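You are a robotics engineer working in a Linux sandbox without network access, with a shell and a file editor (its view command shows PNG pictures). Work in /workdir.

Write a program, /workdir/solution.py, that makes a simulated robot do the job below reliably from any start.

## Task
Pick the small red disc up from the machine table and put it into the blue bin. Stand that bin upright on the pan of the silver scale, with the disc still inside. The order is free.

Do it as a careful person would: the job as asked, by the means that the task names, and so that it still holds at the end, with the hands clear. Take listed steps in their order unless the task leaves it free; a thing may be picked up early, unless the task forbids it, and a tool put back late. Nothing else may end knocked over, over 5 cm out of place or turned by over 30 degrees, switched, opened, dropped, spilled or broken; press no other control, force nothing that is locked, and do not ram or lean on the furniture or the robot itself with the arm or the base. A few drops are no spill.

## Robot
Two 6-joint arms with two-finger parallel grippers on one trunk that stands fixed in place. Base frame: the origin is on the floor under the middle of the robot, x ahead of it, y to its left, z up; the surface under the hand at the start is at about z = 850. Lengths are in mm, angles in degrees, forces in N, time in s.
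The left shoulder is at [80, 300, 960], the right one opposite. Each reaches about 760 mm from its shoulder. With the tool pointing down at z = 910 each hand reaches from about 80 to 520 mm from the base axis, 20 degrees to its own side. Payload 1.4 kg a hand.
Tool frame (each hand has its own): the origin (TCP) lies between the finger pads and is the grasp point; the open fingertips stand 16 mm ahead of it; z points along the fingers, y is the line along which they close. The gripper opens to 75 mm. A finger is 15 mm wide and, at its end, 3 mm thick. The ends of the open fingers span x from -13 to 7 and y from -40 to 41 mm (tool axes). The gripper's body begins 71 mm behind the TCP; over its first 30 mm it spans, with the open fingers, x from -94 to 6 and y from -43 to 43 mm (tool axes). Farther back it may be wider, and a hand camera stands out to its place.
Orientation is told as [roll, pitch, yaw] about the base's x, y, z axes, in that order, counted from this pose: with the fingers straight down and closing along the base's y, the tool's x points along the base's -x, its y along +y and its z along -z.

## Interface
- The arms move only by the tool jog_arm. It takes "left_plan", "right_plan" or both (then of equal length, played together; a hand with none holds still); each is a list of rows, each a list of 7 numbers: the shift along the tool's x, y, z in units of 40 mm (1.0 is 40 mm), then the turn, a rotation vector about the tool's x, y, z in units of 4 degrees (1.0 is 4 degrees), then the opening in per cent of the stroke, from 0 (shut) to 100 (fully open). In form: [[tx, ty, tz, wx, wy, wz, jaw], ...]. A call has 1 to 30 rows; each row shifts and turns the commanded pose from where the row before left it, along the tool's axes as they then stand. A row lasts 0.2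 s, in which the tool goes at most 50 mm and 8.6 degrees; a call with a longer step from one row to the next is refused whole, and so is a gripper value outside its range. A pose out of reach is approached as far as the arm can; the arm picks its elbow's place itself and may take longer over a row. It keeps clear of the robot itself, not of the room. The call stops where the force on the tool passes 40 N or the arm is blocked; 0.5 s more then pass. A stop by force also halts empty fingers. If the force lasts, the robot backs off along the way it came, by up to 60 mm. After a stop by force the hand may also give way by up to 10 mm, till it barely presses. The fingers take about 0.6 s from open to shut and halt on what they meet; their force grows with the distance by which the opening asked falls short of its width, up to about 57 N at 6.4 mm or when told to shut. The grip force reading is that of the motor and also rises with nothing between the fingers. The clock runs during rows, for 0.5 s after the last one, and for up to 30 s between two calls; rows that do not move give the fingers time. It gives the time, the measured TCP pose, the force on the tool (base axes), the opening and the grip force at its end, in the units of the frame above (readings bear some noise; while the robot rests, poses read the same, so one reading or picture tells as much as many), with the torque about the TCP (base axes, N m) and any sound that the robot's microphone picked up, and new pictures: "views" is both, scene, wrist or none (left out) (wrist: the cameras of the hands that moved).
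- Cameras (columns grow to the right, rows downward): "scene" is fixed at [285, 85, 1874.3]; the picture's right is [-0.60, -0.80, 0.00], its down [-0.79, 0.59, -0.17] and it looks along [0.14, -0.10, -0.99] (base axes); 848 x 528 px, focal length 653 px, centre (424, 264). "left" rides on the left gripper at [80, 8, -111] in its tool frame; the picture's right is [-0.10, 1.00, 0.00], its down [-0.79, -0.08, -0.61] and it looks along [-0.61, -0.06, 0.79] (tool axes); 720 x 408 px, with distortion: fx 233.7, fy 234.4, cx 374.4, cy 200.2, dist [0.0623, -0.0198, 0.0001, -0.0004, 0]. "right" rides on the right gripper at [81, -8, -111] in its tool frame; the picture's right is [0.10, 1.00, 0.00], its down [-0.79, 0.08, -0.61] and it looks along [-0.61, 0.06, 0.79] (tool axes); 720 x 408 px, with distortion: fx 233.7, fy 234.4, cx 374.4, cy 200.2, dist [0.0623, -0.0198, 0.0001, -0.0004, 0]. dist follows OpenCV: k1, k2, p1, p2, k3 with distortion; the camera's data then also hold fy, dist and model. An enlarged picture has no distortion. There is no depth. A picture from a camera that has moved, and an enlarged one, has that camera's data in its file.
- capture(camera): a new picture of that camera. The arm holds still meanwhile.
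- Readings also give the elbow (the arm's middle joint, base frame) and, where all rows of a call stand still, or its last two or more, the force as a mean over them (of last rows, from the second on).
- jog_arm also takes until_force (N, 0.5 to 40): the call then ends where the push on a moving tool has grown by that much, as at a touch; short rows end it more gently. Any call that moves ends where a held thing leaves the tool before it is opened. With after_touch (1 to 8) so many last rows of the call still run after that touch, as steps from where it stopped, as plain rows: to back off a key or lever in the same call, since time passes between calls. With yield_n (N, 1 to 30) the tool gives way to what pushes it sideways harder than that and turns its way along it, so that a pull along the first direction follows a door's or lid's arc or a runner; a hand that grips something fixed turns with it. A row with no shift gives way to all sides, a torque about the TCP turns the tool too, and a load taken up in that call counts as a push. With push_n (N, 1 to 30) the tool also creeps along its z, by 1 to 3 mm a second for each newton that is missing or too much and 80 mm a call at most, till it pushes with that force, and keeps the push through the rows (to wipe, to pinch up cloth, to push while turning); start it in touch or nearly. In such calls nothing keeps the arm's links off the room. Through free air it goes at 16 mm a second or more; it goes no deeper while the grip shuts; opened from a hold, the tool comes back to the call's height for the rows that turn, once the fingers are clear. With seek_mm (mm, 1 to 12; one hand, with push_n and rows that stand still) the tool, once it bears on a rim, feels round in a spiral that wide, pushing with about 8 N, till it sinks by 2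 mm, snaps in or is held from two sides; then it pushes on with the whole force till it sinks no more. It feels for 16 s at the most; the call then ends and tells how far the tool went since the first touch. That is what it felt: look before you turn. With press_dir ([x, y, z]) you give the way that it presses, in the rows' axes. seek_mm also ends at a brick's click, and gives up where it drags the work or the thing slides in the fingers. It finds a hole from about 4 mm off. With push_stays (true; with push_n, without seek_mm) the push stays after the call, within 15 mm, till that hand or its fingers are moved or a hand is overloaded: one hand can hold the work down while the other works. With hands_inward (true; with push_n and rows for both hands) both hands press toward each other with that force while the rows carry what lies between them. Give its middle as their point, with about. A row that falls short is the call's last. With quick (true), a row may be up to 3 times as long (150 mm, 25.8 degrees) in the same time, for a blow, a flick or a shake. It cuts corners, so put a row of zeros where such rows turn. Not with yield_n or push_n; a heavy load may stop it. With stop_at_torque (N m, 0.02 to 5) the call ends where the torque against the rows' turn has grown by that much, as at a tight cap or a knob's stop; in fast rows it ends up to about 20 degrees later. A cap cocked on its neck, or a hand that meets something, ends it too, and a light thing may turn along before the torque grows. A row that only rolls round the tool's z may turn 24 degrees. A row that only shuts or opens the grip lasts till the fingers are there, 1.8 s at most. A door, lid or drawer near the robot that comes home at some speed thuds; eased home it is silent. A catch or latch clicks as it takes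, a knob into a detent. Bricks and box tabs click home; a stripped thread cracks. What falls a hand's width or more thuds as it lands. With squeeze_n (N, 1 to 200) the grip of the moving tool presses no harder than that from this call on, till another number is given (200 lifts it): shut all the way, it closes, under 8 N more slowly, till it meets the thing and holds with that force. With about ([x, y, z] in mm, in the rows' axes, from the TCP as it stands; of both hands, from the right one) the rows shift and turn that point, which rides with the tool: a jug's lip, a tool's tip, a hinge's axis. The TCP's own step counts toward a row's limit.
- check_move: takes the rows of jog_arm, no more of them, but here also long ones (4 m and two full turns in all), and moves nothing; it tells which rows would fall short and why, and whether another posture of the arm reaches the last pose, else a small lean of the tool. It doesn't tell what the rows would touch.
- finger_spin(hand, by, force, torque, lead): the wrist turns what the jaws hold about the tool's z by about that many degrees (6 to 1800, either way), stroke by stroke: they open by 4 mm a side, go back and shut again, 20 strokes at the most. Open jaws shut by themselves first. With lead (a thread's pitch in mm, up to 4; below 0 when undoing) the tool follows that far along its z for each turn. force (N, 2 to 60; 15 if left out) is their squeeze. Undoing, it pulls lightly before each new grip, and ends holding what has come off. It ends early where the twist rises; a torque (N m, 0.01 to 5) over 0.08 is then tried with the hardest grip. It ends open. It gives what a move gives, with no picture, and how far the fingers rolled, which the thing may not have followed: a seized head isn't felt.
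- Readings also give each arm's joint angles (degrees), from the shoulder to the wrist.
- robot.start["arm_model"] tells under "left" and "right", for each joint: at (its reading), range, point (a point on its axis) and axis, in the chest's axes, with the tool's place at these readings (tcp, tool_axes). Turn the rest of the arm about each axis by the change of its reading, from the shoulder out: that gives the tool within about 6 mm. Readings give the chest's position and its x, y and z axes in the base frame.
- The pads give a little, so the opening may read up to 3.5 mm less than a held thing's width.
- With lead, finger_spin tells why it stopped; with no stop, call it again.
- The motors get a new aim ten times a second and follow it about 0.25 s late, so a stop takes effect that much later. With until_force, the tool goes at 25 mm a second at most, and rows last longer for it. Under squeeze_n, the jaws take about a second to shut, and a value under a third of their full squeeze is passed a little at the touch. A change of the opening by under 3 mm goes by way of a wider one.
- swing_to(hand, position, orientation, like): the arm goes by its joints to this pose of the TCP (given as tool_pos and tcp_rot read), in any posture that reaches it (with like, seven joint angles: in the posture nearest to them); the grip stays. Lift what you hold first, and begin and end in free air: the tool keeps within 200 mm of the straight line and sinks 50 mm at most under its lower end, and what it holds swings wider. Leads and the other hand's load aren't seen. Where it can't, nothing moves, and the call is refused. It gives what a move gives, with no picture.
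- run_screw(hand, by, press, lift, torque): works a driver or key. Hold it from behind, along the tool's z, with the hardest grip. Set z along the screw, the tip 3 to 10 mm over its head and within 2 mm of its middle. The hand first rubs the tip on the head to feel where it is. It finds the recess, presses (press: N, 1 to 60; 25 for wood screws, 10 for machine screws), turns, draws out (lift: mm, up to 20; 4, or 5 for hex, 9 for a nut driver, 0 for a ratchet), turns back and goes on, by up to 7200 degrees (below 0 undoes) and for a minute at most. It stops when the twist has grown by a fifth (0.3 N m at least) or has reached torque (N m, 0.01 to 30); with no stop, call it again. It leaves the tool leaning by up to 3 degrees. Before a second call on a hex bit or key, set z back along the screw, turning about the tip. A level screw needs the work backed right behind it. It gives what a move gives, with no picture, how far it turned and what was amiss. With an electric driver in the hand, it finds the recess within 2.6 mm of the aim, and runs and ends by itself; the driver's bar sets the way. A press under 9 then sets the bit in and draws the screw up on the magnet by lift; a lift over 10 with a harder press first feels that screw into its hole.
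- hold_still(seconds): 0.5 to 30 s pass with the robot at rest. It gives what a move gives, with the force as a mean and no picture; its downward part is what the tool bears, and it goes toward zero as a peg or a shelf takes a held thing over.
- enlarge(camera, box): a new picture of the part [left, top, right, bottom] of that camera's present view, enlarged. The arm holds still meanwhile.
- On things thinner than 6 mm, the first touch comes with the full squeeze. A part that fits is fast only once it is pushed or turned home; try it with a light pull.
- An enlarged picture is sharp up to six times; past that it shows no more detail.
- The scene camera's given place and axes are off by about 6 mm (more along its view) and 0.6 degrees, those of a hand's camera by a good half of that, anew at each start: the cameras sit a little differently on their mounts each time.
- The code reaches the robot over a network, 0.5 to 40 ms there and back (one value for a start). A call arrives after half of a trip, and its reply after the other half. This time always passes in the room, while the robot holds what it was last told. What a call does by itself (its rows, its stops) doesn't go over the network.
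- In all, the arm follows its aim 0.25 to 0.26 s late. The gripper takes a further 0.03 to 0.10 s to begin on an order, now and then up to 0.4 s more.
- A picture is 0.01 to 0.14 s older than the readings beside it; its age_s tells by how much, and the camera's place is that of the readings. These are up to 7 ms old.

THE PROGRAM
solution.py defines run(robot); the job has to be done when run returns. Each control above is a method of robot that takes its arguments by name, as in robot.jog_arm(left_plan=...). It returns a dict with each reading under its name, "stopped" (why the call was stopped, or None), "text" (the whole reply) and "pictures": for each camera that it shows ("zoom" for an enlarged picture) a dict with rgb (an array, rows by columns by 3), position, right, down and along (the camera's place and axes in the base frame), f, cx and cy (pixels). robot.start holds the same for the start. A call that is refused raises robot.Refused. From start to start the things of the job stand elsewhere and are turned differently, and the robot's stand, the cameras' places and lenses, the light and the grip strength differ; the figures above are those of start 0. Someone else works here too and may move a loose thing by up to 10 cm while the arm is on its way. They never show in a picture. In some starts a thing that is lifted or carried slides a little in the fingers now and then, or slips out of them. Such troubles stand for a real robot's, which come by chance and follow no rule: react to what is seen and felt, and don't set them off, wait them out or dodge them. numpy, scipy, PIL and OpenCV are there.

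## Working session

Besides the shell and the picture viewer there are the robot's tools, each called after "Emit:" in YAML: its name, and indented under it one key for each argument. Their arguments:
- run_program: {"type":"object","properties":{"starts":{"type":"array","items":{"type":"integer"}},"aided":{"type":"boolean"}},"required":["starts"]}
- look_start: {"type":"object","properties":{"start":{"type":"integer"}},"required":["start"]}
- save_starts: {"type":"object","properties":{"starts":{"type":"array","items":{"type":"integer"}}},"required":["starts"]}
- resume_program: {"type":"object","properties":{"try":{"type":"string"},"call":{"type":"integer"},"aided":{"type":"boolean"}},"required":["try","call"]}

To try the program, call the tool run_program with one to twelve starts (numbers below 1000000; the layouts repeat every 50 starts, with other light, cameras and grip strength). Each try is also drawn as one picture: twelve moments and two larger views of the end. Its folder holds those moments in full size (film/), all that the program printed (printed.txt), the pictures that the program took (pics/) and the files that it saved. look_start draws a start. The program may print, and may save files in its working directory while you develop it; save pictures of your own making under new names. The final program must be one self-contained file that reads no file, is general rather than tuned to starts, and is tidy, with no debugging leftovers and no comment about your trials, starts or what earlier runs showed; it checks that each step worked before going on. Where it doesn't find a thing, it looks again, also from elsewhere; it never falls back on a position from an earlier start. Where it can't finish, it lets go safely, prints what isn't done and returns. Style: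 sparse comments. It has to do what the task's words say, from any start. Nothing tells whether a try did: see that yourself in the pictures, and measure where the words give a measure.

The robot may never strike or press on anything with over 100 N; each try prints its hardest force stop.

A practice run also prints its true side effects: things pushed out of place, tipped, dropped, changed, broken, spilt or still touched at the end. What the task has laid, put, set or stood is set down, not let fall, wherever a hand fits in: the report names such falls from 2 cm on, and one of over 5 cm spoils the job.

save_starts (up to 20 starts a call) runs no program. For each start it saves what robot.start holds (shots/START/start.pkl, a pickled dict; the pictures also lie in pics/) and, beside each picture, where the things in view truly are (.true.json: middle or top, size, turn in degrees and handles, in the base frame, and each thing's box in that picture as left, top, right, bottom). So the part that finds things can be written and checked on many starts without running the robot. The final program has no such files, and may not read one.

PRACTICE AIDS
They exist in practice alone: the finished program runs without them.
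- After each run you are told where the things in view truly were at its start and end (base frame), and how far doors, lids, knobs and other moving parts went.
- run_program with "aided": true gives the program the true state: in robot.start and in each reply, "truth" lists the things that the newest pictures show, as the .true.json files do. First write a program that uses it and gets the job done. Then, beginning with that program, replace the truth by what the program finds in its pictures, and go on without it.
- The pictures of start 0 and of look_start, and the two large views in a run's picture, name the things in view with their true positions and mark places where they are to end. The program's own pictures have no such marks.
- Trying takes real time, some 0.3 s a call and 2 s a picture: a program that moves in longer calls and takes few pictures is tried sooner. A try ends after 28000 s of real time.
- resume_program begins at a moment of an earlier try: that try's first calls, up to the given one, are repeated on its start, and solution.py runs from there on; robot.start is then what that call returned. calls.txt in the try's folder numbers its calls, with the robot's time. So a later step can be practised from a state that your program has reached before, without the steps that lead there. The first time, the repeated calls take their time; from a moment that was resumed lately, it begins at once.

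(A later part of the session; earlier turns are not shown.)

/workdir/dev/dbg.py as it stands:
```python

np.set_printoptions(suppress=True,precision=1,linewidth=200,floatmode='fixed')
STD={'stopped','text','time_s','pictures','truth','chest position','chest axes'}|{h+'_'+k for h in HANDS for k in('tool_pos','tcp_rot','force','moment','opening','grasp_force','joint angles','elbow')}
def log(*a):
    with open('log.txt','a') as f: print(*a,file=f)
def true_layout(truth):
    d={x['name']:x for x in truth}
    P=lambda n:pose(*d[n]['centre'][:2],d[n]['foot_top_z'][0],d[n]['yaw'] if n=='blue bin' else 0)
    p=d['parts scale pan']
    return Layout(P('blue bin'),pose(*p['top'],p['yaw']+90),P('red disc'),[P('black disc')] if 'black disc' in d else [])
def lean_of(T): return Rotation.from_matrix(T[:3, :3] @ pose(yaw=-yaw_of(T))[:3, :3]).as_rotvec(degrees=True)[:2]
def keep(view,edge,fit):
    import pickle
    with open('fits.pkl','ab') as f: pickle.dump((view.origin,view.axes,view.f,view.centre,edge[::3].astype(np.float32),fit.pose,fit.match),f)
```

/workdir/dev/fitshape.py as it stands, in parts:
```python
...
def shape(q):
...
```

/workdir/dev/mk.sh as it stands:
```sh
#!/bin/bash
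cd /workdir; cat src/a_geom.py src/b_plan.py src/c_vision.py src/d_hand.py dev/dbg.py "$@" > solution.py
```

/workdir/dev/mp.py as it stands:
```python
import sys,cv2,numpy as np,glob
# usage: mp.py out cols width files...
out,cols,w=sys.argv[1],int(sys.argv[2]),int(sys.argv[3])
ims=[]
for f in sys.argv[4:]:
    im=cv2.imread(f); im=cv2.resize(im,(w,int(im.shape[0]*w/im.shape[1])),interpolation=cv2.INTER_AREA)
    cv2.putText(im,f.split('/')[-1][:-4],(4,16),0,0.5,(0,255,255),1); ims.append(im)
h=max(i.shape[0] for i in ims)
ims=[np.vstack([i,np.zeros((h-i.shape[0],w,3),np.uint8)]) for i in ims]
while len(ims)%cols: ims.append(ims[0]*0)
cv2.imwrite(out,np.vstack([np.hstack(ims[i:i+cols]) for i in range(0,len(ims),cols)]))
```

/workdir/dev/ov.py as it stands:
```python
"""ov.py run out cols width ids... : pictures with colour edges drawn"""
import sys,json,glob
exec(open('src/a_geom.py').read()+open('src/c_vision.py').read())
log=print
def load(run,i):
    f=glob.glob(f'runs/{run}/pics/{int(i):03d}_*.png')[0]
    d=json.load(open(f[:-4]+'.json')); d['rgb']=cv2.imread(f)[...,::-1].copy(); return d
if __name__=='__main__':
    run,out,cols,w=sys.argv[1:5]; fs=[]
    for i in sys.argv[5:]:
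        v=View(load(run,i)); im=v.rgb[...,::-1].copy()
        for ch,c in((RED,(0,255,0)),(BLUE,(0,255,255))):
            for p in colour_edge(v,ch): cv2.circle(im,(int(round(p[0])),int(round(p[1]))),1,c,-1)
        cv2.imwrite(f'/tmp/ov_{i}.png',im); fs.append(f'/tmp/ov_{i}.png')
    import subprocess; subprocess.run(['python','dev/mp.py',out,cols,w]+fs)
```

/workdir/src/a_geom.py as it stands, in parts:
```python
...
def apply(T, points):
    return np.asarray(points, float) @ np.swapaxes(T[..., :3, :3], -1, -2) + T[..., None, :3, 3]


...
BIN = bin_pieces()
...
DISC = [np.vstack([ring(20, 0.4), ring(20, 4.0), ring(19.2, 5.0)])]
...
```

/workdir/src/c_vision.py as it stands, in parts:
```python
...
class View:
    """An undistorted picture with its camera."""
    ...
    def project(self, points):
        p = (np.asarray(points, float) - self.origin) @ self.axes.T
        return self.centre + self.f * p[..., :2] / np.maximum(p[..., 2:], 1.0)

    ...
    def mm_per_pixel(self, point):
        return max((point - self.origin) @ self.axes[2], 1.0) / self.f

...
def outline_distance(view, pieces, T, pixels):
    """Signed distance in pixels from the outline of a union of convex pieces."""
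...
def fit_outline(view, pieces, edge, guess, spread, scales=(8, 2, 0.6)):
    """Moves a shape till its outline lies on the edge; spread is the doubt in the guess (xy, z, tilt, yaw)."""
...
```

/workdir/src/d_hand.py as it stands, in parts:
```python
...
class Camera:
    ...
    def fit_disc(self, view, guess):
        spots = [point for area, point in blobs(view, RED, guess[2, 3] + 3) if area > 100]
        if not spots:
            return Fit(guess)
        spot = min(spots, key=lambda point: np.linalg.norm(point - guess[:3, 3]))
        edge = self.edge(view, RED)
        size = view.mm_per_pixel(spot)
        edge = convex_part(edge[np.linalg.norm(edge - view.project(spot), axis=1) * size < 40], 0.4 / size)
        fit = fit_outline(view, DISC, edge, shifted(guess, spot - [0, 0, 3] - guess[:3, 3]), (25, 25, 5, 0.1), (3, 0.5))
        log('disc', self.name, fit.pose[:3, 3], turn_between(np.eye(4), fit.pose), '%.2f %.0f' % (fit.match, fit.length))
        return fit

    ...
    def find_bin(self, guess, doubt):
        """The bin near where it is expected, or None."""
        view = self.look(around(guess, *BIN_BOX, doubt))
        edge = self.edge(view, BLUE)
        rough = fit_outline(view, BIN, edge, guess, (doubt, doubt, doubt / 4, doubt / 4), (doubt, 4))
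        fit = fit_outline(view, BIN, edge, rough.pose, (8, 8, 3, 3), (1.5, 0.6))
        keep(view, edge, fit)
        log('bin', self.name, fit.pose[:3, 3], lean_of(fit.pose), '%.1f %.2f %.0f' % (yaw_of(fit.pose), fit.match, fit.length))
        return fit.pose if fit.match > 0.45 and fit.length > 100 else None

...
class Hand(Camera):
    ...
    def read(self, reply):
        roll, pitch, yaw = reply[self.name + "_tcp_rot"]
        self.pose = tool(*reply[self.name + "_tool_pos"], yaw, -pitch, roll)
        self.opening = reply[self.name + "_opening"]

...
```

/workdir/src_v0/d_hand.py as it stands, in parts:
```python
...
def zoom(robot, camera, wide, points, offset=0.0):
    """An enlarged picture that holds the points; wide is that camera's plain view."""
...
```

```bash
cd /workdir; for s in 0 6 2; do echo == $s; grep -B5 -A0 -E "RETRY" runs/011_start$s/log.txt | cut -c1-210; grep SURVEY runs/011_start$s/log.txt | cut -c1-110; done; grep -h MISS runs/011*/log.txt; grep -h -E "SET|RELEASE|TAKE" runs/011*/log.txt | sort
```

```text
== 0
disc left [515.0 225.4 854.6] [ 0.4 -5.0 -0.0] 0.99 93
   MISS [-0.0 -0.8] z 0.2 tilt 15
   left t 27.2 4 cmd [507.1 224.6 861.5 -10.5  20.1   1.5] err [ 2.4  1.0 11.1  0.1  1.2  0.2] m98 F [1.3, 0.2, 4.9] op 38.8 56.8  
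   left t 28.6 4 cmd [507.1 224.6 891.5 -10.5  20.1   1.5] err [-3.6  2.0 -8.3  0.1 -0.6  0.2] m86 F [-0.9, 0.4, -2.1] op 38.8 56.5  
   left t 31.5 18 cmd [537.1 -42.5 982.9  30.4  39.3 -20.2] err [-16.8 131.5  -3.7 -20.1 -10.0  10.7] m13 F [4.3, -2.8, 0.7] op 0.0 42.3 stopped in row 12 (left hand): the held thing left the tool; the commande
RETRY the left hand was stopped: stopped in row 12 (left hand): the held thing left the tool; the commanded pose is now the measured one
--
   right t 65.8 8 cmd [522.5 174.8 985.0  36.4  57.7   3.8] err [-1.0 -4.0  1.8 -1.7 -0.7  1.5] m15 F [-9.5, -9.2, -3.4] op 38.5 56.9  
   right t 67.5 6 cmd [522.5 174.8 906.3  37.9  50.8   2.0] err [ 0.0 -0.9  4.5 -1.3  0.3  1.2] m14 F [-0.4, -1.2, 0.6] op 38.5 57.0  
   right t 68.8 4 cmd [522.5 174.8 886.3  37.9  50.8   2.0] err [-1.8 -0.7  1.3 -1.1 -0.3  1.0] m19 F [0.0, 0.1, 1.2] op 38.5 56.7  
   right t 69.8 2 cmd [522.5 174.8 881.3  37.9  50.8   2.0] err [ 0.0  1.3  6.3 -1.3  0.6  1.3] m20 F [8.0, 7.5, 2.6] op 38.5 57.1  
   right t 70.7 2 cmd [522.5 174.8 876.3  37.9  50.8   2.0] err [ 2.2  3.3 11.5 -1.5  1.4  1.5] m21 F [3.8, 2.0, 2.8] op 38.5 56.7  
RETRY the bin is no longer where it was
--
   right t 191.8 6 cmd [420.9  25.5 931.4 108.3  27.0  -4.6] err [ 0.3  2.7  5.4  0.1  0.6 -0.2] m45 F [4.4, 3.8, 4.1] op 8.8 57.1  
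   right t 192.7 2 cmd [420.9  25.5 926.4 108.3  27.0  -4.6] err [ 0.7  3.4  8.5  0.3  0.7 -0.6] m47 F [4.5, 2.9, 6.4] op 8.8 57.3  
   right t 193.7 2 cmd [420.9  25.5 921.4 108.3  27.0  -4.6] err [ 0.7  3.2 13.2  0.4  0.8 -0.8] m49 F [4.2, 3.3, 7.4] op 8.8 56.7  
   right t 196.0 4 cmd [420.9  25.5 921.4 108.3  27.0  -4.6] err [ 0.6  3.2 14.0  0.4  0.8 -0.9] m49 F [0.2, 0.2, -0.6] op 56.0 0.1  
   right t 197.5 5 cmd [424.6   0.5 970.3 108.3  27.0  -4.6] err [ -2.1   0.9 -11.0  -1.0  -0.4   1.9] m31 F [0.0, 0.3, -2.1] op 56.0 0.1  
RETRY the bin has slipped
SURVEY bin [504.7 -22.0 850.0] 23.1 0.0 disc [498.4 236.4 850.0] [array([437.8, 248.3])] off pan 203.6
SURVEY bin [504.7 -22.0 850.0] 23.1 0.0 disc [513.0 171.4 850.0] [array([437.8, 248.3])] off pan 203.5
SURVEY bin [552.2  33.7 850.0] 20.2 0.0 disc [522.3 171.2 850.0] [array([437.8, 248.3])] off pan 264.8
SURVEY bin [455.2  32.4 850.0] 16.4 0.0 disc [522.2 171.2 850.0] [array([437.8, 248.3])] off pan 261.3
SURVEY bin [455.2  32.5 850.0] 16.4 0.0 disc [471.0  29.0 853.0] [array([437.8, 248.3])] off pan 261.4
SURVEY bin [457.9  40.7 850.0] 16.8 0.0 disc [481.4  35.9 853.0] [array([437.8, 248.3])] off pan 269.0
SURVEY bin [ 505.2 -216.9  868.0] 1.2 0.0 disc [ 526.6 -228.0  871.0] [array([437.8, 248.3])] off pan 11.1
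== 6
   right t 20.3 7 cmd [498.2 -49.4 902.7  60.3  14.3  -1.0] err [-2.0 -2.7  4.3 -0.2  0.3  0.0] m12 F [0.5, -0.1, 0.8] op 68.3 0.0  
disc right [504.9 -37.2 851.6] [-0.3 -1.0 -0.0] 1.00 103
   right t 21.7 3 cmd [502.3 -40.8 878.8  60.3  15.2  -1.0] err [ 1.7 -1.9  8.3  0.2  0.5 -0.5] m16 F [0.0, -1.3, 2.1] op 68.3 0.1  
   right t 22.7 2 cmd [500.8 -39.1 871.4  60.3  15.2  -1.0] err [ 1.8 -3.1  6.3  0.2  0.2 -0.3] m19 F [6.0, 2.3, 0.8] op 68.3 0.1  
disc right [508.5 -22.6 843.4] [-8.6 -0.1  0.1] 0.54 44
RETRY the disc is no longer where it was
--
   right t 38.9 15 cmd [468.4 -23.7 974.0 -20.0  26.4  -0.0] err [-0.5 -1.1  2.5  0.0 -0.6  0.3] m13 F [-9.7, -8.8, -5.3] op 68.3 0.1  
disc right [511.4 -39.1 849.4] [-0.1 -2.6 -0.0] 0.96 103
   offset [11.2 22.6 -0.6] [-0.1 -2.6 -0.0]
   right t 40.9 6 cmd [490.4 -32.2 898.5 -20.4  27.4   0.9] err [ 0.3  2.2  1.5 -0.2  0.1  0.3] m41 F [4.1, 2.3, 0.4] op 68.3 0.2  
disc right [489.8   5.5 851.0] [-1.6 -2.1  0.0] 0.99 73
RETRY the disc is no longer where it was
--
   offset [ 2.7 18.6  3.4] [0.2 0.9 1.7]
   right t 99.0 3 cmd [ 385.8 -180.4  953.8   79.3   20.0    1.0] err [ 0.7  1.0  4.3 -0.1 -0.2 -0.4] m50 F [0.3, 0.9, 2.1] op 55.4 0.0  
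bin right [ 437.0 -173.5  851.8] [-0.8 -1.0] -11.0 0.73 311
   right t 101.0 5 cmd [ 389.3 -163.5  914.9   79.4   19.4   -1.2] err [ 2.2 -0.1  4.9  0.2  0.6 -0.0] m73 F [0.7, -0.5, 2.3] op 55.4 0.1  
bin right [ 435.8 -170.9  852.4] [ 0.7 -2.9] -8.1 0.44 207
RETRY the bin is no longer where it was
--
   right t 131.9 2 cmd [ 386.5 -167.7  913.9   77.0   18.4    2.3] err [ 3.9  0.4  6.5  0.4  0.3 -1.1] m65 F [0.9, 2.0, 2.7] op 8.6 60.0  
   right t 132.9 2 cmd [ 386.5 -167.7  908.9   77.0   18.4    2.3] err [ 6.7  1.4  9.5  0.6  0.8 -1.8] m67 F [1.6, 0.6, 4.1] op 8.6 59.8  
   right t 133.8 2 cmd [ 386.5 -167.7  903.9   77.0   18.4    2.3] err [ 9.2  3.0 11.9  1.0  1.3 -2.5] m69 F [2.3, 0.0, 4.3] op 8.6 60.0  
   right t 135.8 4 cmd [ 386.5 -167.7  903.9   77.0   18.4    2.3] err [ 3.9  1.4  5.4  0.7  0.5 -1.2] m69 F [-0.6, 0.5, 0.9] op 56.2 0.0  
   right t 137.3 5 cmd [ 384.8 -185.0  956.1   77.0   18.4    2.3] err [-1.0  0.2 -5.6 -0.5 -0.8  0.9] m45 F [-0.9, -0.2, -1.9] op 56.2 0.0  
RETRY the bin has slipped
SURVEY bin [ 430.5 -194.3  850.0] -12.1 0.0 disc [500.3 -61.7 850.0] [array([447.8, 108.2])] off pan 192.5
SURVEY bin [ 430.5 -194.3  850.0] -12.1 0.0 disc [500.3 -61.7 850.0] [array([448.1, 108.4])] off pan 192.5
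SURVEY bin [ 430.5 -194.3  850.0] -12.1 0.0 disc [477.5  -8.0 850.0] [array([447.8, 108.2])] off pan 192.4
SURVEY bin [ 430.5 -194.3  850.0] -12.1 0.0 disc [ 437.5 -201.9  853.0] [array([447.8, 108.2])] off pan 192.4
SURVEY bin [ 430.5 -194.3  850.0] -12.1 0.0 disc [ 437.5 -201.9  853.0] [array([448.1, 108.4])] off pan 192.4
SURVEY bin [ 434.4 -195.0  850.0] -12.8 0.0 disc [ 442.5 -203.6  853.0] [array([447.8, 108.2])] off pan 190.4
SURVEY bin [ 504.2 -382.7  868.0] -91.6 0.0 disc [ 494.8 -391.6  871.0] [array([447.8, 108.2])] off pan 8.3
== 2
lens right [-0.9  1.8  1.5]
bin right [500.6  96.9 842.9] [ 0.8 -4.1] -103.6 0.46 222
   right t 65.9 4 cmd [484.8  49.9 905.3 -15.3  43.8   2.4] err [-1.0  2.4  7.7 -0.7  0.1  1.4] m40 F [-3.2, -3.7, 0.8] op 56.1 0.0  
   right t 66.8 2 cmd [485.7  47.7 898.4 -15.3  43.8   2.4] err [-1.0  2.2  6.5 -0.7  0.1  1.2] m44 F [0.9, 1.5, 2.6] op 56.1 0.1  
bin right [500.8  97.9 845.7] [ 2.1 -4.0] -103.0 0.32 173
RETRY the bin is no longer where it was
SURVEY bin [483.5  93.8 850.0] -101.0 0.0 disc [462.4 215.1 850.0] [array([438.2, 301.8])] off pan 260.6
SURVEY bin [483.5  93.8 850.0] -101.0 0.0 disc [475.7  86.3 853.0] [array([438.2, 301.8])] off pan 260.8
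SURVEY bin [483.4  93.8 850.0] -101.0 0.0 disc [475.8  86.3 853.0] [array([438.2, 301.8])] off pan 261.0
SURVEY bin [ 499.3 -168.6  868.0] -91.1 0.0 disc [ 492.0 -185.0  871.0] [array([438.2, 301.8])] off pan 2.0
   MISS [-0.0 -0.8] z 0.2 tilt 15
   MISS [-0.1 -0.5] z -0.2 tilt 45
   MISS [2.7 0.7] z 1.1 tilt 15
   MISS [ 0.9 -0.5] z 1.1 tilt 15
   MISS [ 0.7 -1.6] z 0.3 tilt 10
   MISS [-2.0  0.5] z -0.7 tilt 35
   MISS [ 1.2 -1.4] z -0.3 tilt 25
   MISS [ 3.3 -0.3] z 0.2 tilt 20
   RELEASE miss 0.8 [-0.5 -0.7  0.0]
   RELEASE miss 0.9 [ 0.5 -0.4  0.6]
   RELEASE miss 1.2 [-0.5 -0.6 -0.9]
   RELEASE miss 1.6 [ 1.1 -1.0  0.6]
   RELEASE miss 1.6 [-0.2 -0.4 -1.5]
   RELEASE miss 1.7 [ 0.2  1.6 -0.4]
   SET [ 2.1 -0.2  1.9]
   SET [ 2.6 -1.4 -0.4]
   SET [ 3.0 -0.4  1.5]
   SET [ 4.8 -0.9  3.5]
   SET [ 5.0  1.0 -7.7]
   SET [ 5.9  0.4 13.4]
   SET [-0.5  1.2 -1.3]
   SET [4.1 0.6 3.3]
   TAKE miss 0.7 [ 0.0 -0.7  0.2]
   TAKE miss 0.7 [-0.2  0.5 -0.3]
   TAKE miss 0.8 [ 0.5 -0.2  0.6]
   TAKE miss 0.8 [-0.0  0.8  0.2]
   TAKE miss 1.0 [ 0.5  0.5 -0.7]
   TAKE miss 1.2 [-0.1  0.3 -1.1]
   TAKE miss 1.9 [-0.7 -0.3 -1.8]
   TAKE miss 2.7 [-1.6  1.0 -1.9]
   TAKE miss 2.8 [-0.6  0.2 -2.7]
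   TAKE miss 3.4 [ 0.7 -0.5  3.3]
```

```bash
cd /workdir; cat > dev/bad.py <<'E'
"""bad.py out maxmatch runs... : overlays of poor bin fits"""
import sys,pickle,subprocess,os
sys.argv,args=sys.argv[:1],sys.argv[1:]
exec(open('dev/ov.py').read().split("if __name__")[0])
def fits(run):
    out=[]
    try: f=open(f'runs/{run}/fits.pkl','rb')
    except FileNotFoundError: return out
    while True:
        try: out.append(pickle.load(f))
        except EOFError: return out
def picture(run,fit,cache={}):
    if run not in cache: cache[run]=[(p,json.load(open(p))) for p in sorted(glob.glob(f'runs/{run}/pics/*zoom.json'))]
    p,d=min(cache[run],key=lambda pd:abs(pd[1]['f']-fit[2])+np.abs(np.array([pd[1]['cx'],pd[1]['cy']])-.5-fit[3]).sum()+100*np.abs(np.array(pd[1]['along'])-fit[1][2]).sum()+0.1*np.linalg.norm(np.array(pd[1]['position'])-fit[0]))
    d=dict(d); d['rgb']=cv2.imread(p[:-5]+'.png')[...,::-1].copy(); v=View(d); v.origin=fit[0]; return os.path.basename(p)[:3],v
def overlay(v,T,edge,out,pieces=None):
    pieces=pieces or BIN
    im=v.rgb[...,::-1].copy(); m=np.zeros(im.shape[:2],np.uint8)
    for p in pieces:
        c=v.project(apply(T,p)); cv2.fillConvexPoly(m,cv2.convexHull(np.round(c*16).astype(np.int32)),255,shift=4)
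    cv2.drawContours(im,cv2.findContours(m,cv2.RETR_LIST,cv2.CHAIN_APPROX_NONE)[0],-1,(0,0,255),1)
    if len(edge):
      d=outline_distance(v,pieces,T,edge)*v.mm_per_pixel(T[:3,3])
      for p,e in zip(edge,d): cv2.circle(im,(int(round(p[0])),int(round(p[1]))),2,(255,255,255) if abs(e)<0.8 else (0,255,255) if e>0 else (0,255,0),-1)
    cv2.imwrite(out,im)
if args:
    fs=[]; allm=[]
    for run in args[2:]:
        run=os.path.basename(run)
        for fit in fits(run):
            kind=fit[7] if len(fit)>7 else 'bin'
            allm.append(fit[6])
            if fit[6]<float(args[1])+(0.25 if kind=='disc' else 0):
                n,v=picture(run,fit); o=f'/tmp/{run[4:]}_{n}_{fit[6]:.2f}.png'; overlay(v,fit[5],fit[4],o,DISC if kind=='disc' else BIN); fs.append(o)
    print(len(fs),'of',len(allm),np.percentile(allm,[5,25,50,75]))
    subprocess.run(['python','dev/mp.py',args[0],'3','620']+fs[:12])
E
python dev/bad.py /tmp/m1.png 0.5 runs/011*; ls runs/011_start6/pics | grep png | head -14 | tr '\n' ' '
```

```text
12 of 107 [0.42985919 0.63328384 0.69520162 0.78691559]
000_left.png 000_right.png 000_scene.png 004_scene.png 005_zoom.png 006_zoom.png 009_zoom.png 010_zoom.png 013_zoom.png 016_zoom.png 019_scene.png 020_zoom.png 021_zoom.png 024_zoom.png 
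```

View /tmp/m1.png

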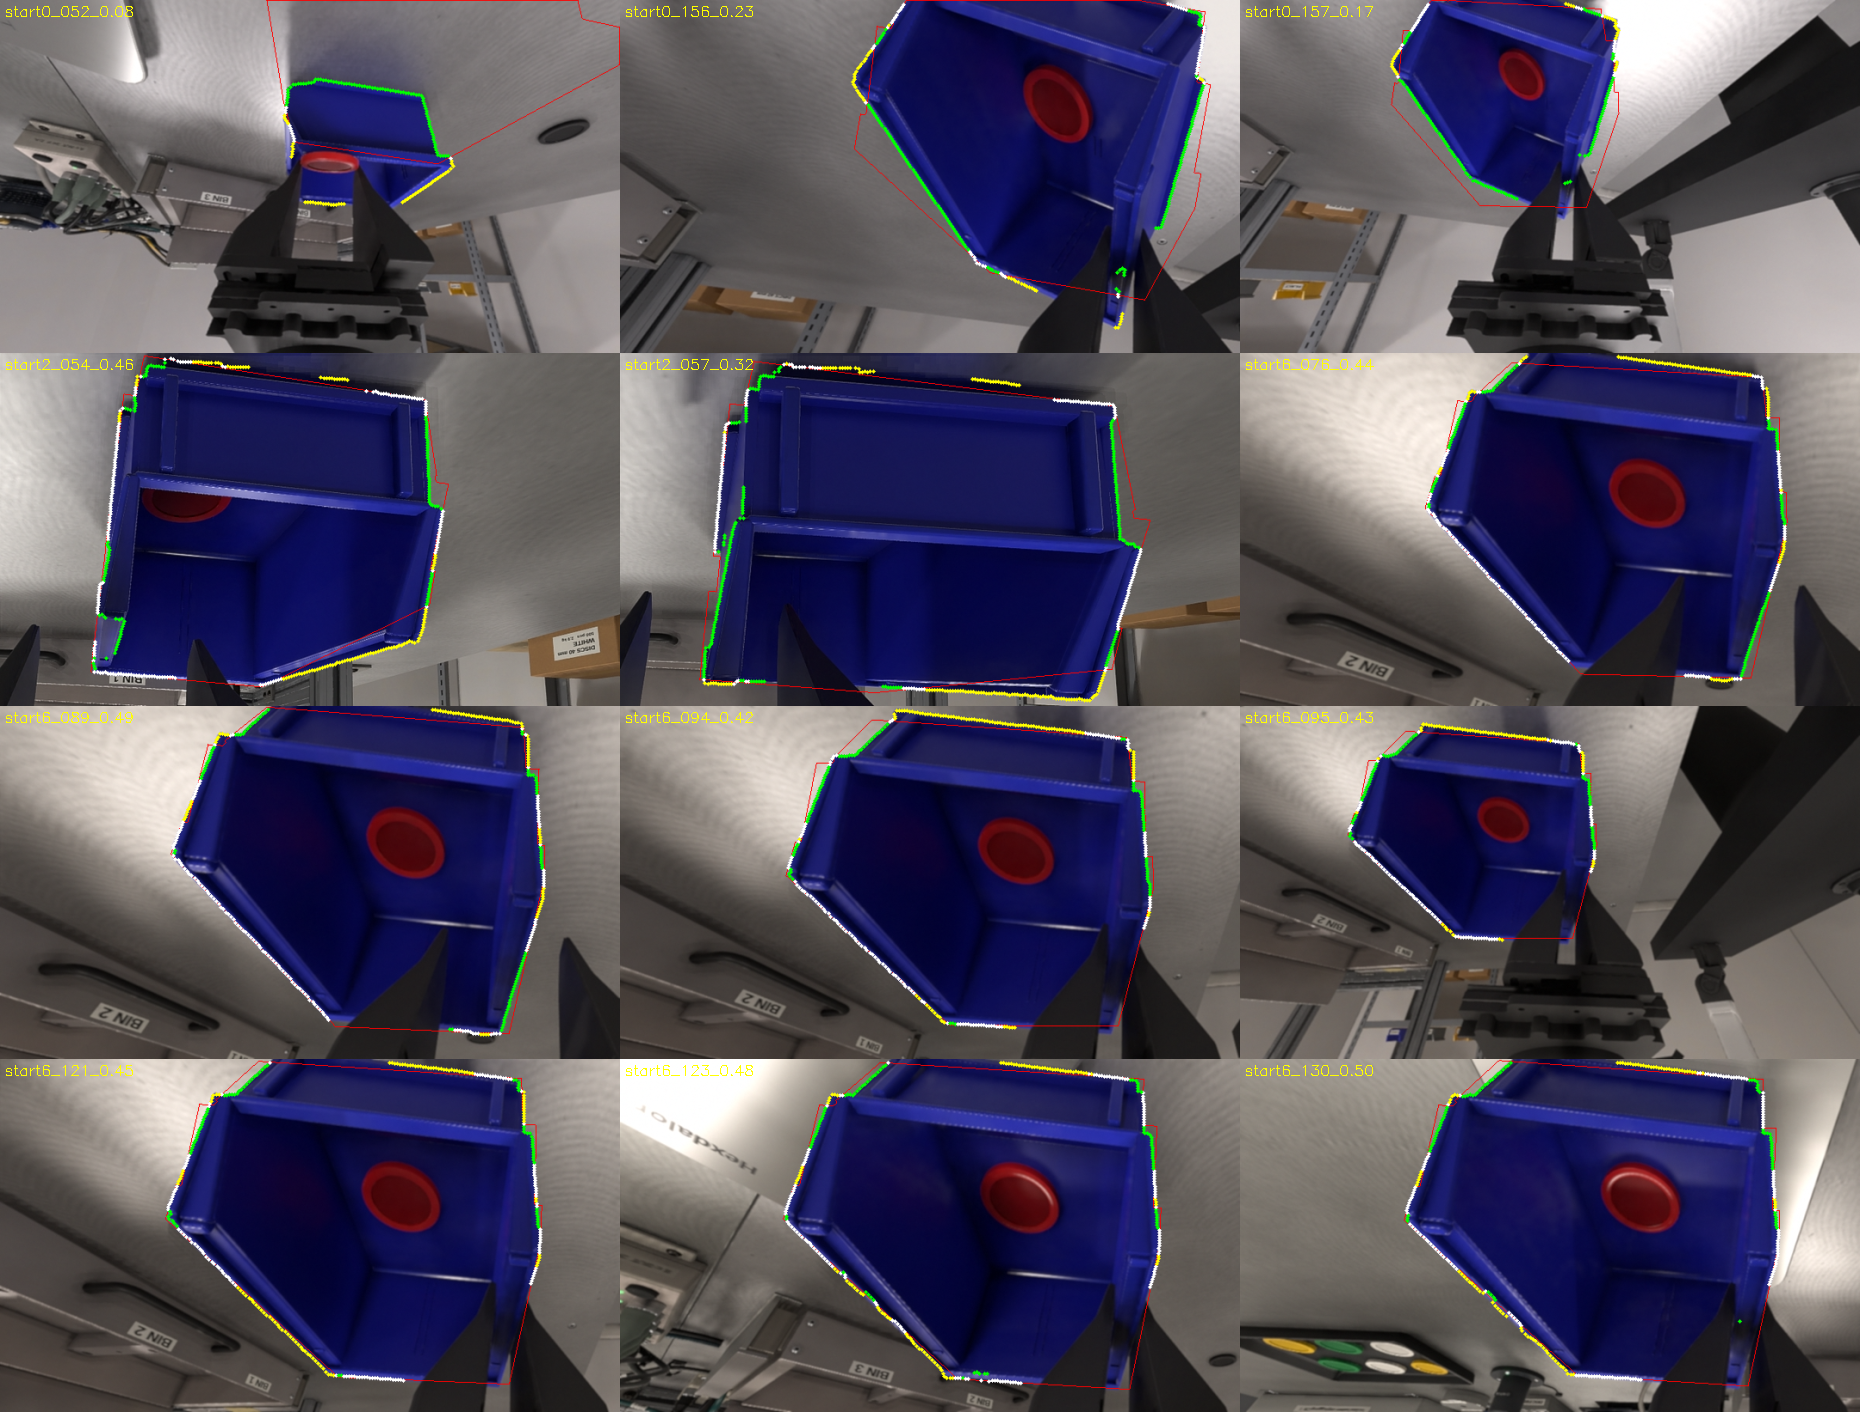

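```bash
cd /workdir; python - <<'E'
def sub(path,old,new):
    s=open(path).read(); assert s.count(old)==1,(path,old,s.count(old)); open(path,'w').write(s.replace(old,new))
H='src/d_hand.py'
sub(H,'''        rough = fit_outline(view, BIN, edge, guess, (doubt, doubt, doubt / 4, doubt / 4), (doubt, 4))
        fit = fit_outline(view, BIN, edge, rough.pose, (8, 8, 3, 3), (1.5, 0.6))
''','''        rough = fit_outline(view, BIN, edge, guess, (doubt / 2, doubt / 4, doubt / 12, doubt / 8), (doubt / 2, 4))
        fits = [fit_outline(view, BIN, edge, start, (3, 3, 1, 1), (2, 0.7)) for start in (guess, rough.pose)]
        fit = max(fits, key=lambda fit: fit.match)
''')
sub(H,"fit.match > 0.45 and fit.length > 100","fit.match > 0.3 and fit.length > 100")
sub(H,"        log('disc', self.name,","        keep(view, edge, fit, 'disc')\n        log('disc', self.name,")
sub('dev/dbg.py',"def keep(view,edge,fit):","def keep(view,edge,fit,kind='bin'):")
sub('dev/dbg.py',"fit.pose,fit.match),f)","fit.pose,fit.match,kind),f)")
E
dev/mk.sh src/e_job.py; python -c "import solution"; python dev/ov.py 011_start6 /tmp/m1.png 2 700 13 16
```

```text
(no output)
```

View /tmp/m1.png

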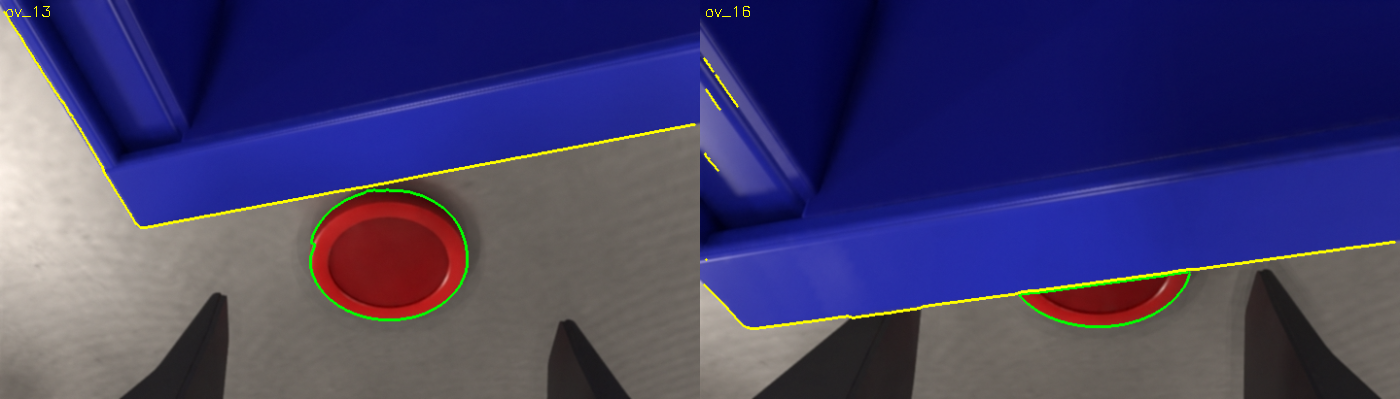

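Emit:
run_program:
  starts: [7,8,9,10,12,13,14,15]
  aided: true

```text
start 7: the program crashed; ended at 120 s after 74 calls; force stops 0; side effects: none; picture: runs/012_start7/film.png
truly, at the start (base frame, mm): red disc middle [582.0, 238.0, 852.0], turned 82.0 degrees; blue bin middle [510.0, 73.0, 889.0], turned -103.0 degrees; parts scale pan top [657.0, -160.0, 868.0], turned -90.0 degrees; parts scale tare button middle [553.0, -215.0, 869.0], slid to -0.0 (shut 0.0, open 2.0); black disc middle [599.0, 320.0, 852.0], turned -90.0 degrees; parts scale middle [639.0, -160.0, 859.0], turned -90.0 degrees; first cupboard door middle [359.0, 281.0, 470.0], turned to 0.0 degrees (shut 0.0, open 110.0); top machine drawer middle [479.0, -695.0, 692.0], slid to 0.0 (shut 0.0, open 360.0)
truly, at the end (base frame, mm): red disc middle [572.0, -19.0, 861.0], turned -2.0 degrees; blue bin middle [587.0, -35.0, 900.0], turned -95.0 degrees; parts scale pan top [657.0, -160.0, 868.0], turned -90.0 degrees; parts scale tare button middle [553.0, -215.0, 869.0], slid to -0.0 (shut 0.0, open 2.0); black disc middle [599.0, 320.0, 852.0], turned -90.0 degrees; top machine drawer middle [479.0, -695.0, 692.0], slid to 0.0 (shut 0.0, open 360.0)
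truly, parts that move: parts scale tare button slides from 0 (shut) to 2 (open) mm: -0 at the start, -0 to -0 on the way, -0 at the end; first cupboard door turns from 0 (shut) to 110 (open) degrees: 0 at the start, 0 to 0 on the way, 0 at the end; top machine drawer slides from 0 (shut) to 360 (open) mm: 0 at the start, 0 to 0 on the way, 0 at the end; bin drawer slides from 0 (shut) to 170 (open) mm: 0 at the start, 0 to 0 on the way, 0 at the end
disc left; bin right; Looking again: the right hand holds nothing.
bin right; Looking again: the bin has slipped.
Traceback (most recent call last):
  File "solution.py", line 1193, in run
    Job(robot).run()
    ~~~~~~~~~~~~~~^^
  File "solution.py", line 1172, in run
    self.survey()
    ~~~~~~~~~~~^^
  File "solution.py", line 1161, in survey
    self.park()
    ~~~~~~~~~^^
  File "solution.py", line 1158, in park
    hand.park(self.level())
    ~~~~~~~~~^^^^^^^^^^^^^^
  File "solution.py", line 924, in park
    self.travel(self.rest, level)
    ~~~~~~~~~~~^^^^^^^^^^^^^^^^^^
  File "solution.py", line 920, in travel
    self.move(self.over(self.command, level), self.over(goal, level), speed=speed, lean=True)
    ~~~~~~~~~^^^^^^^^^^^^^^^^^^^^^^^^^^^^^^^^^^^^^^^^^^^^^^^^^^^^^^^^^^^^^^^^^^^^^^^^^^^^^^^^
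  File "solution.py", line 873, in move
    self.follow(self.route(list(stations), speed, lean))
    ~~~~~~~~~~~^^^^^^^^^^^^^^^^^^^^^^^^^^^^^^^^^^^^^^^^^
  File "solution.py", line 853, in follow
    raise Retry(f"the {self.name} hand was stopped: {reply['stopped'] or 'it fell short'}")
<run_path>.Retry: the right hand was stopped: it fell short

start 8: the program ran to its end; ended at 161 s after 112 calls; force stops 0; side effects: none; picture: runs/012_start8/film.png
truly, at the start (base frame, mm): red disc middle [367.0, 10.0, 852.0], turned -8.0 degrees; blue bin middle [527.0, -38.0, 889.0], turned 148.0 degrees; parts scale pan top [508.0, -304.0, 868.0], turned -90.0 degrees; black disc middle [450.0, 176.0, 852.0], turned -90.0 degrees; parts scale middle [490.0, -304.0, 859.0], turned -90.0 degrees; first cupboard door middle [309.0, 231.0, 470.0], turned to 0.0 degrees (shut 0.0, open 110.0); second cupboard door middle [309.0, -141.0, 470.0], turned to 0.0 degrees (shut 0.0, open 110.0)
truly, at the end (base frame, mm): red disc middle [531.0, -298.0, 873.0], turned 17.0 degrees; blue bin middle [508.0, -300.0, 907.0], turned 166.0 degrees; parts scale pan top [508.0, -304.0, 868.0], turned -90.0 degrees; parts scale tare button middle [404.0, -359.0, 869.0], slid to -0.0 (shut 0.0, open 2.0); parts scale middle [490.0, -304.0, 859.0], turned -90.0 degrees; black disc middle [450.0, 176.0, 852.0], turned -90.0 degrees
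truly, parts that move: first cupboard door turns from 0 (shut) to 110 (open) degrees: 0 at the start, 0 to 0 on the way, 0 at the end; second cupboard door turns from 0 (shut) to 110 (open) degrees: 0 at the start, 0 to 0 on the way, 0 at the end; parts scale tare button slides from 0 (shut) to 2 (open) mm: -0 at the start, -0 to -0 on the way, -0 at the end; bin drawer slides from 0 (shut) to 170 (open) mm: 0 at the start, 0 to 0 on the way, 0 at the end
disc left; bin right; bin right; done; off 3.7

start 9: the program ran to its end; ended at 109 s after 75 calls; force stops 0; side effects: none; picture: runs/012_start9/film.png
truly, at the start (base frame, mm): red disc middle [457.0, 176.0, 852.0], turned 116.0 degrees; blue bin middle [544.0, 35.0, 889.0], turned -152.0 degrees; parts scale pan top [606.0, -210.0, 868.0], turned -90.0 degrees; parts scale tare button middle [502.0, -265.0, 869.0], slid to -0.0 (shut 0.0, open 2.0); black disc middle [548.0, 270.0, 852.0], turned -90.0 degrees; parts scale middle [588.0, -210.0, 859.0], turned -90.0 degrees; first cupboard door middle [309.0, 231.0, 470.0], turned to 0.0 degrees (shut 0.0, open 110.0)
truly, at the end (base frame, mm): red disc middle [601.0, -219.0, 873.0], turned 121.0 degrees; blue bin middle [601.0, -213.0, 907.0], turned -179.0 degrees; parts scale pan top [606.0, -210.0, 868.0], turned -90.0 degrees; parts scale tare button middle [502.0, -265.0, 869.0], slid to -0.0 (shut 0.0, open 2.0); black disc middle [548.0, 270.0, 852.0], turned -90.0 degrees; parts scale middle [588.0, -210.0, 859.0], turned -90.0 degrees
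truly, parts that move: parts scale tare button slides from 0 (shut) to 2 (open) mm: -0 at the start, -0 to -0 on the way, -0 at the end; first cupboard door turns from 0 (shut) to 110 (open) degrees: 0 at the start, 0 to 0 on the way, 0 at the end; bin drawer slides from 0 (shut) to 170 (open) mm: 0 at the start, 0 to 0 on the way, 0 at the end
disc left; bin right; done; off 6.2

start 10: the program ran to its end; ended at 155 s after 105 calls; force stops 0; side effects: none; picture: runs/012_start10/film.png
truly, at the start (base frame, mm): red disc middle [462.0, 245.0, 852.0], turned -76.0 degrees; blue bin middle [581.0, 9.0, 889.0], turned 85.0 degrees; parts scale pan top [608.0, -154.0, 868.0], turned -90.0 degrees; parts scale tare button middle [504.0, -209.0, 869.0], slid to -0.0 (shut 0.0, open 2.0); black disc middle [550.0, 326.0, 852.0], turned -90.0 degrees; parts scale middle [590.0, -154.0, 859.0], turned -90.0 degrees; top machine drawer middle [529.0, -545.0, 692.0], slid to 0.0 (shut 0.0, open 360.0); first cupboard door middle [409.0, 431.0, 470.0], turned to 0.0 degrees (shut 0.0, open 110.0)
truly, at the end (base frame, mm): red disc middle [622.0, -165.0, 873.0], turned -153.0 degrees; blue bin middle [608.0, -154.0, 907.0], turned 91.0 degrees; parts scale pan top [608.0, -154.0, 868.0], turned -90.0 degrees; black disc middle [550.0, 326.0, 852.0], turned -90.0 degrees; parts scale tare button middle [504.0, -209.0, 869.0], slid to -0.0 (shut 0.0, open 2.0); top machine drawer middle [529.0, -545.0, 692.0], slid to 0.0 (shut 0.0, open 360.0)
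truly, parts that move: parts scale tare button slides from 0 (shut) to 2 (open) mm: -0 at the start, -0 to -0 on the way, -0 at the end; top machine drawer slides from 0 (shut) to 360 (open) mm: 0 at the start, 0 to 0 on the way, 0 at the end; first cupboard door turns from 0 (shut) to 110 (open) degrees: 0 at the start, 0 to 0 on the way, 0 at the end; bin drawer slides from 0 (shut) to 170 (open) mm: 0 at the start, 0 to 0 on the way, 0 at the end; second cupboard door turns from 0 (shut) to 110 (open) degrees: 0 at the start, 0 to 0 on the way, 0 at the end
bin left; disc left; bin right; done; off 5.2

start 12: the program ran to its end; ended at 111 s after 81 calls; force stops 0; side effects: none; picture: runs/012_start12/film.png
truly, at the start (base frame, mm): red disc middle [586.0, 242.0, 852.0], turned 174.0 degrees; blue bin middle [518.0, 22.0, 889.0], turned -145.0 degrees; parts scale pan top [558.0, -211.0, 868.0], turned -90.0 degrees; parts scale tare button middle [454.0, -266.0, 869.0], slid to -0.0 (shut 0.0, open 2.0); black disc middle [500.0, 269.0, 852.0], turned -90.0 degrees; parts scale middle [540.0, -211.0, 859.0], turned -90.0 degrees; first cupboard door middle [359.0, 281.0, 470.0], turned to 0.0 degrees (shut 0.0, open 110.0); top machine drawer middle [479.0, -695.0, 692.0], slid to 0.0 (shut 0.0, open 360.0)
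truly, at the end (base frame, mm): red disc middle [568.0, -219.0, 873.0], turned -179.0 degrees; blue bin middle [556.0, -212.0, 907.0], turned -179.0 degrees; parts scale pan top [558.0, -211.0, 868.0], turned -90.0 degrees; parts scale tare button middle [454.0, -266.0, 869.0], slid to -0.0 (shut 0.0, open 2.0); black disc middle [500.0, 269.0, 852.0], turned -90.0 degrees; parts scale middle [540.0, -211.0, 859.0], turned -90.0 degrees
truly, parts that move: parts scale tare button slides from 0 (shut) to 2 (open) mm: -0 at the start, -0 to -0 on the way, -0 at the end; first cupboard door turns from 0 (shut) to 110 (open) degrees: 0 at the start, 0 to 0 on the way, 0 at the end; top machine drawer slides from 0 (shut) to 360 (open) mm: 0 at the start, 0 to 0 on the way, 0 at the end; bin drawer slides from 0 (shut) to 170 (open) mm: 0 at the start, 0 to 0 on the way, 0 at the end
disc left; bin right; done; off 3.3

start 13: the program ran to its end; ended at 174 s after 123 calls; force stops 0; side effects: none; picture: runs/012_start13/film.png
truly, at the start (base frame, mm): red disc middle [524.0, 127.0, 852.0], turned 66.0 degrees; blue bin middle [642.0, 0.0, 889.0], turned -90.0 degrees; parts scale pan top [659.0, -210.0, 868.0], turned -90.0 degrees; parts scale tare button middle [555.0, -265.0, 869.0], slid to -0.0 (shut 0.0, open 2.0); black disc middle [601.0, 270.0, 852.0], turned -90.0 degrees; parts scale middle [641.0, -210.0, 859.0], turned -90.0 degrees
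truly, at the end (base frame, mm): red disc middle [675.0, -205.0, 873.0], turned 32.0 degrees; blue bin middle [666.0, -200.0, 907.0], turned -89.0 degrees; parts scale pan top [659.0, -210.0, 868.0], turned -90.0 degrees; parts scale tare button middle [555.0, -265.0, 869.0], slid to -0.0 (shut 0.0, open 2.0); black disc middle [601.0, 270.0, 852.0], turned -90.0 degrees
truly, parts that move: parts scale tare button slides from 0 (shut) to 2 (open) mm: -0 at the start, -0 to -0 on the way, -0 at the end; bin drawer slides from 0 (shut) to 170 (open) mm: 0 at the start, 0 to 0 on the way, 0 at the end
bin left; disc left; bin right; done; off 8.0

start 14: the program ran to its end; ended at 102 s after 73 calls; force stops 0; side effects: none; picture: runs/012_start14/film.png
truly, at the start (base frame, mm): red disc middle [473.0, 206.0, 852.0], turned -53.0 degrees; blue bin middle [448.0, 26.0, 889.0], turned -150.0 degrees; parts scale pan top [508.0, -169.0, 868.0], turned -90.0 degrees; black disc middle [450.0, 311.0, 852.0], turned -90.0 degrees; parts scale tare button middle [404.0, -224.0, 869.0], slid to -0.0 (shut 0.0, open 2.0); parts scale middle [490.0, -169.0, 859.0], turned -90.0 degrees; second cupboard door middle [309.0, -241.0, 470.0], turned to 0.0 degrees (shut 0.0, open 110.0)
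truly, at the end (base frame, mm): red disc middle [525.0, -143.0, 873.0], turned -39.0 degrees; blue bin middle [505.0, -160.0, 907.0], turned -179.0 degrees; parts scale pan top [508.0, -169.0, 868.0], turned -90.0 degrees; black disc middle [450.0, 311.0, 852.0], turned -90.0 degrees; parts scale tare button middle [404.0, -224.0, 869.0], slid to -0.0 (shut 0.0, open 2.0); parts scale middle [490.0, -169.0, 859.0], turned -90.0 degrees
truly, parts that move: parts scale tare button slides from 0 (shut) to 2 (open) mm: -0 at the start, -0 to -0 on the way, -0 at the end; second cupboard door turns from 0 (shut) to 110 (open) degrees: 0 at the start, 0 to 0 on the way, 0 at the end; first cupboard door turns from 0 (shut) to 110 (open) degrees: 0 at the start, 0 to 0 on the way, 0 at the end; bin drawer slides from 0 (shut) to 170 (open) mm: 0 at the start, 0 to 0 on the way, 0 at the end
disc left; bin right; done; off 11.6

start 15: the program ran to its end; ended at 105 s after 73 calls; force stops 0; side effects: none; picture: runs/012_start15/film.png
truly, at the start (base frame, mm): red disc middle [470.0, 139.0, 852.0], turned 128.0 degrees; blue bin middle [477.0, 14.0, 889.0], turned -61.0 degrees; parts scale pan top [597.0, -210.0, 868.0], turned -90.0 degrees; parts scale tare button middle [493.0, -265.0, 869.0], slid to -0.0 (shut 0.0, open 2.0); black disc middle [539.0, 270.0, 852.0], turned -90.0 degrees; parts scale middle [579.0, -210.0, 859.0], turned -90.0 degrees; first cupboard door middle [359.0, 231.0, 470.0], turned to 0.0 degrees (shut 0.0, open 110.0); second cupboard door middle [359.0, -141.0, 470.0], turned to 0.0 degrees (shut 0.0, open 110.0)
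truly, at the end (base frame, mm): red disc middle [583.0, -215.0, 873.0], turned 99.0 degrees; blue bin middle [592.0, -208.0, 907.0], turned -88.0 degrees; parts scale pan top [597.0, -210.0, 868.0], turned -90.0 degrees; parts scale tare button middle [493.0, -265.0, 869.0], slid to -0.0 (shut 0.0, open 2.0); black disc middle [539.0, 270.0, 852.0], turned -90.0 degrees; parts scale middle [579.0, -210.0, 859.0], turned -90.0 degrees
truly, parts that move: parts scale tare button slides from 0 (shut) to 2 (open) mm: -0 at the start, -0 to -0 on the way, -0 at the end; first cupboard door turns from 0 (shut) to 110 (open) degrees: 0 at the start, 0 to 0 on the way, 0 at the end; second cupboard door turns from 0 (shut) to 110 (open) degrees: 0 at the start, 0 to 0 on the way, 0 at the end; bin drawer slides from 0 (shut) to 170 (open) mm: 0 at the start, 0 to 0 on the way, 0 at the end
disc left; bin right; done; off 3.0
```

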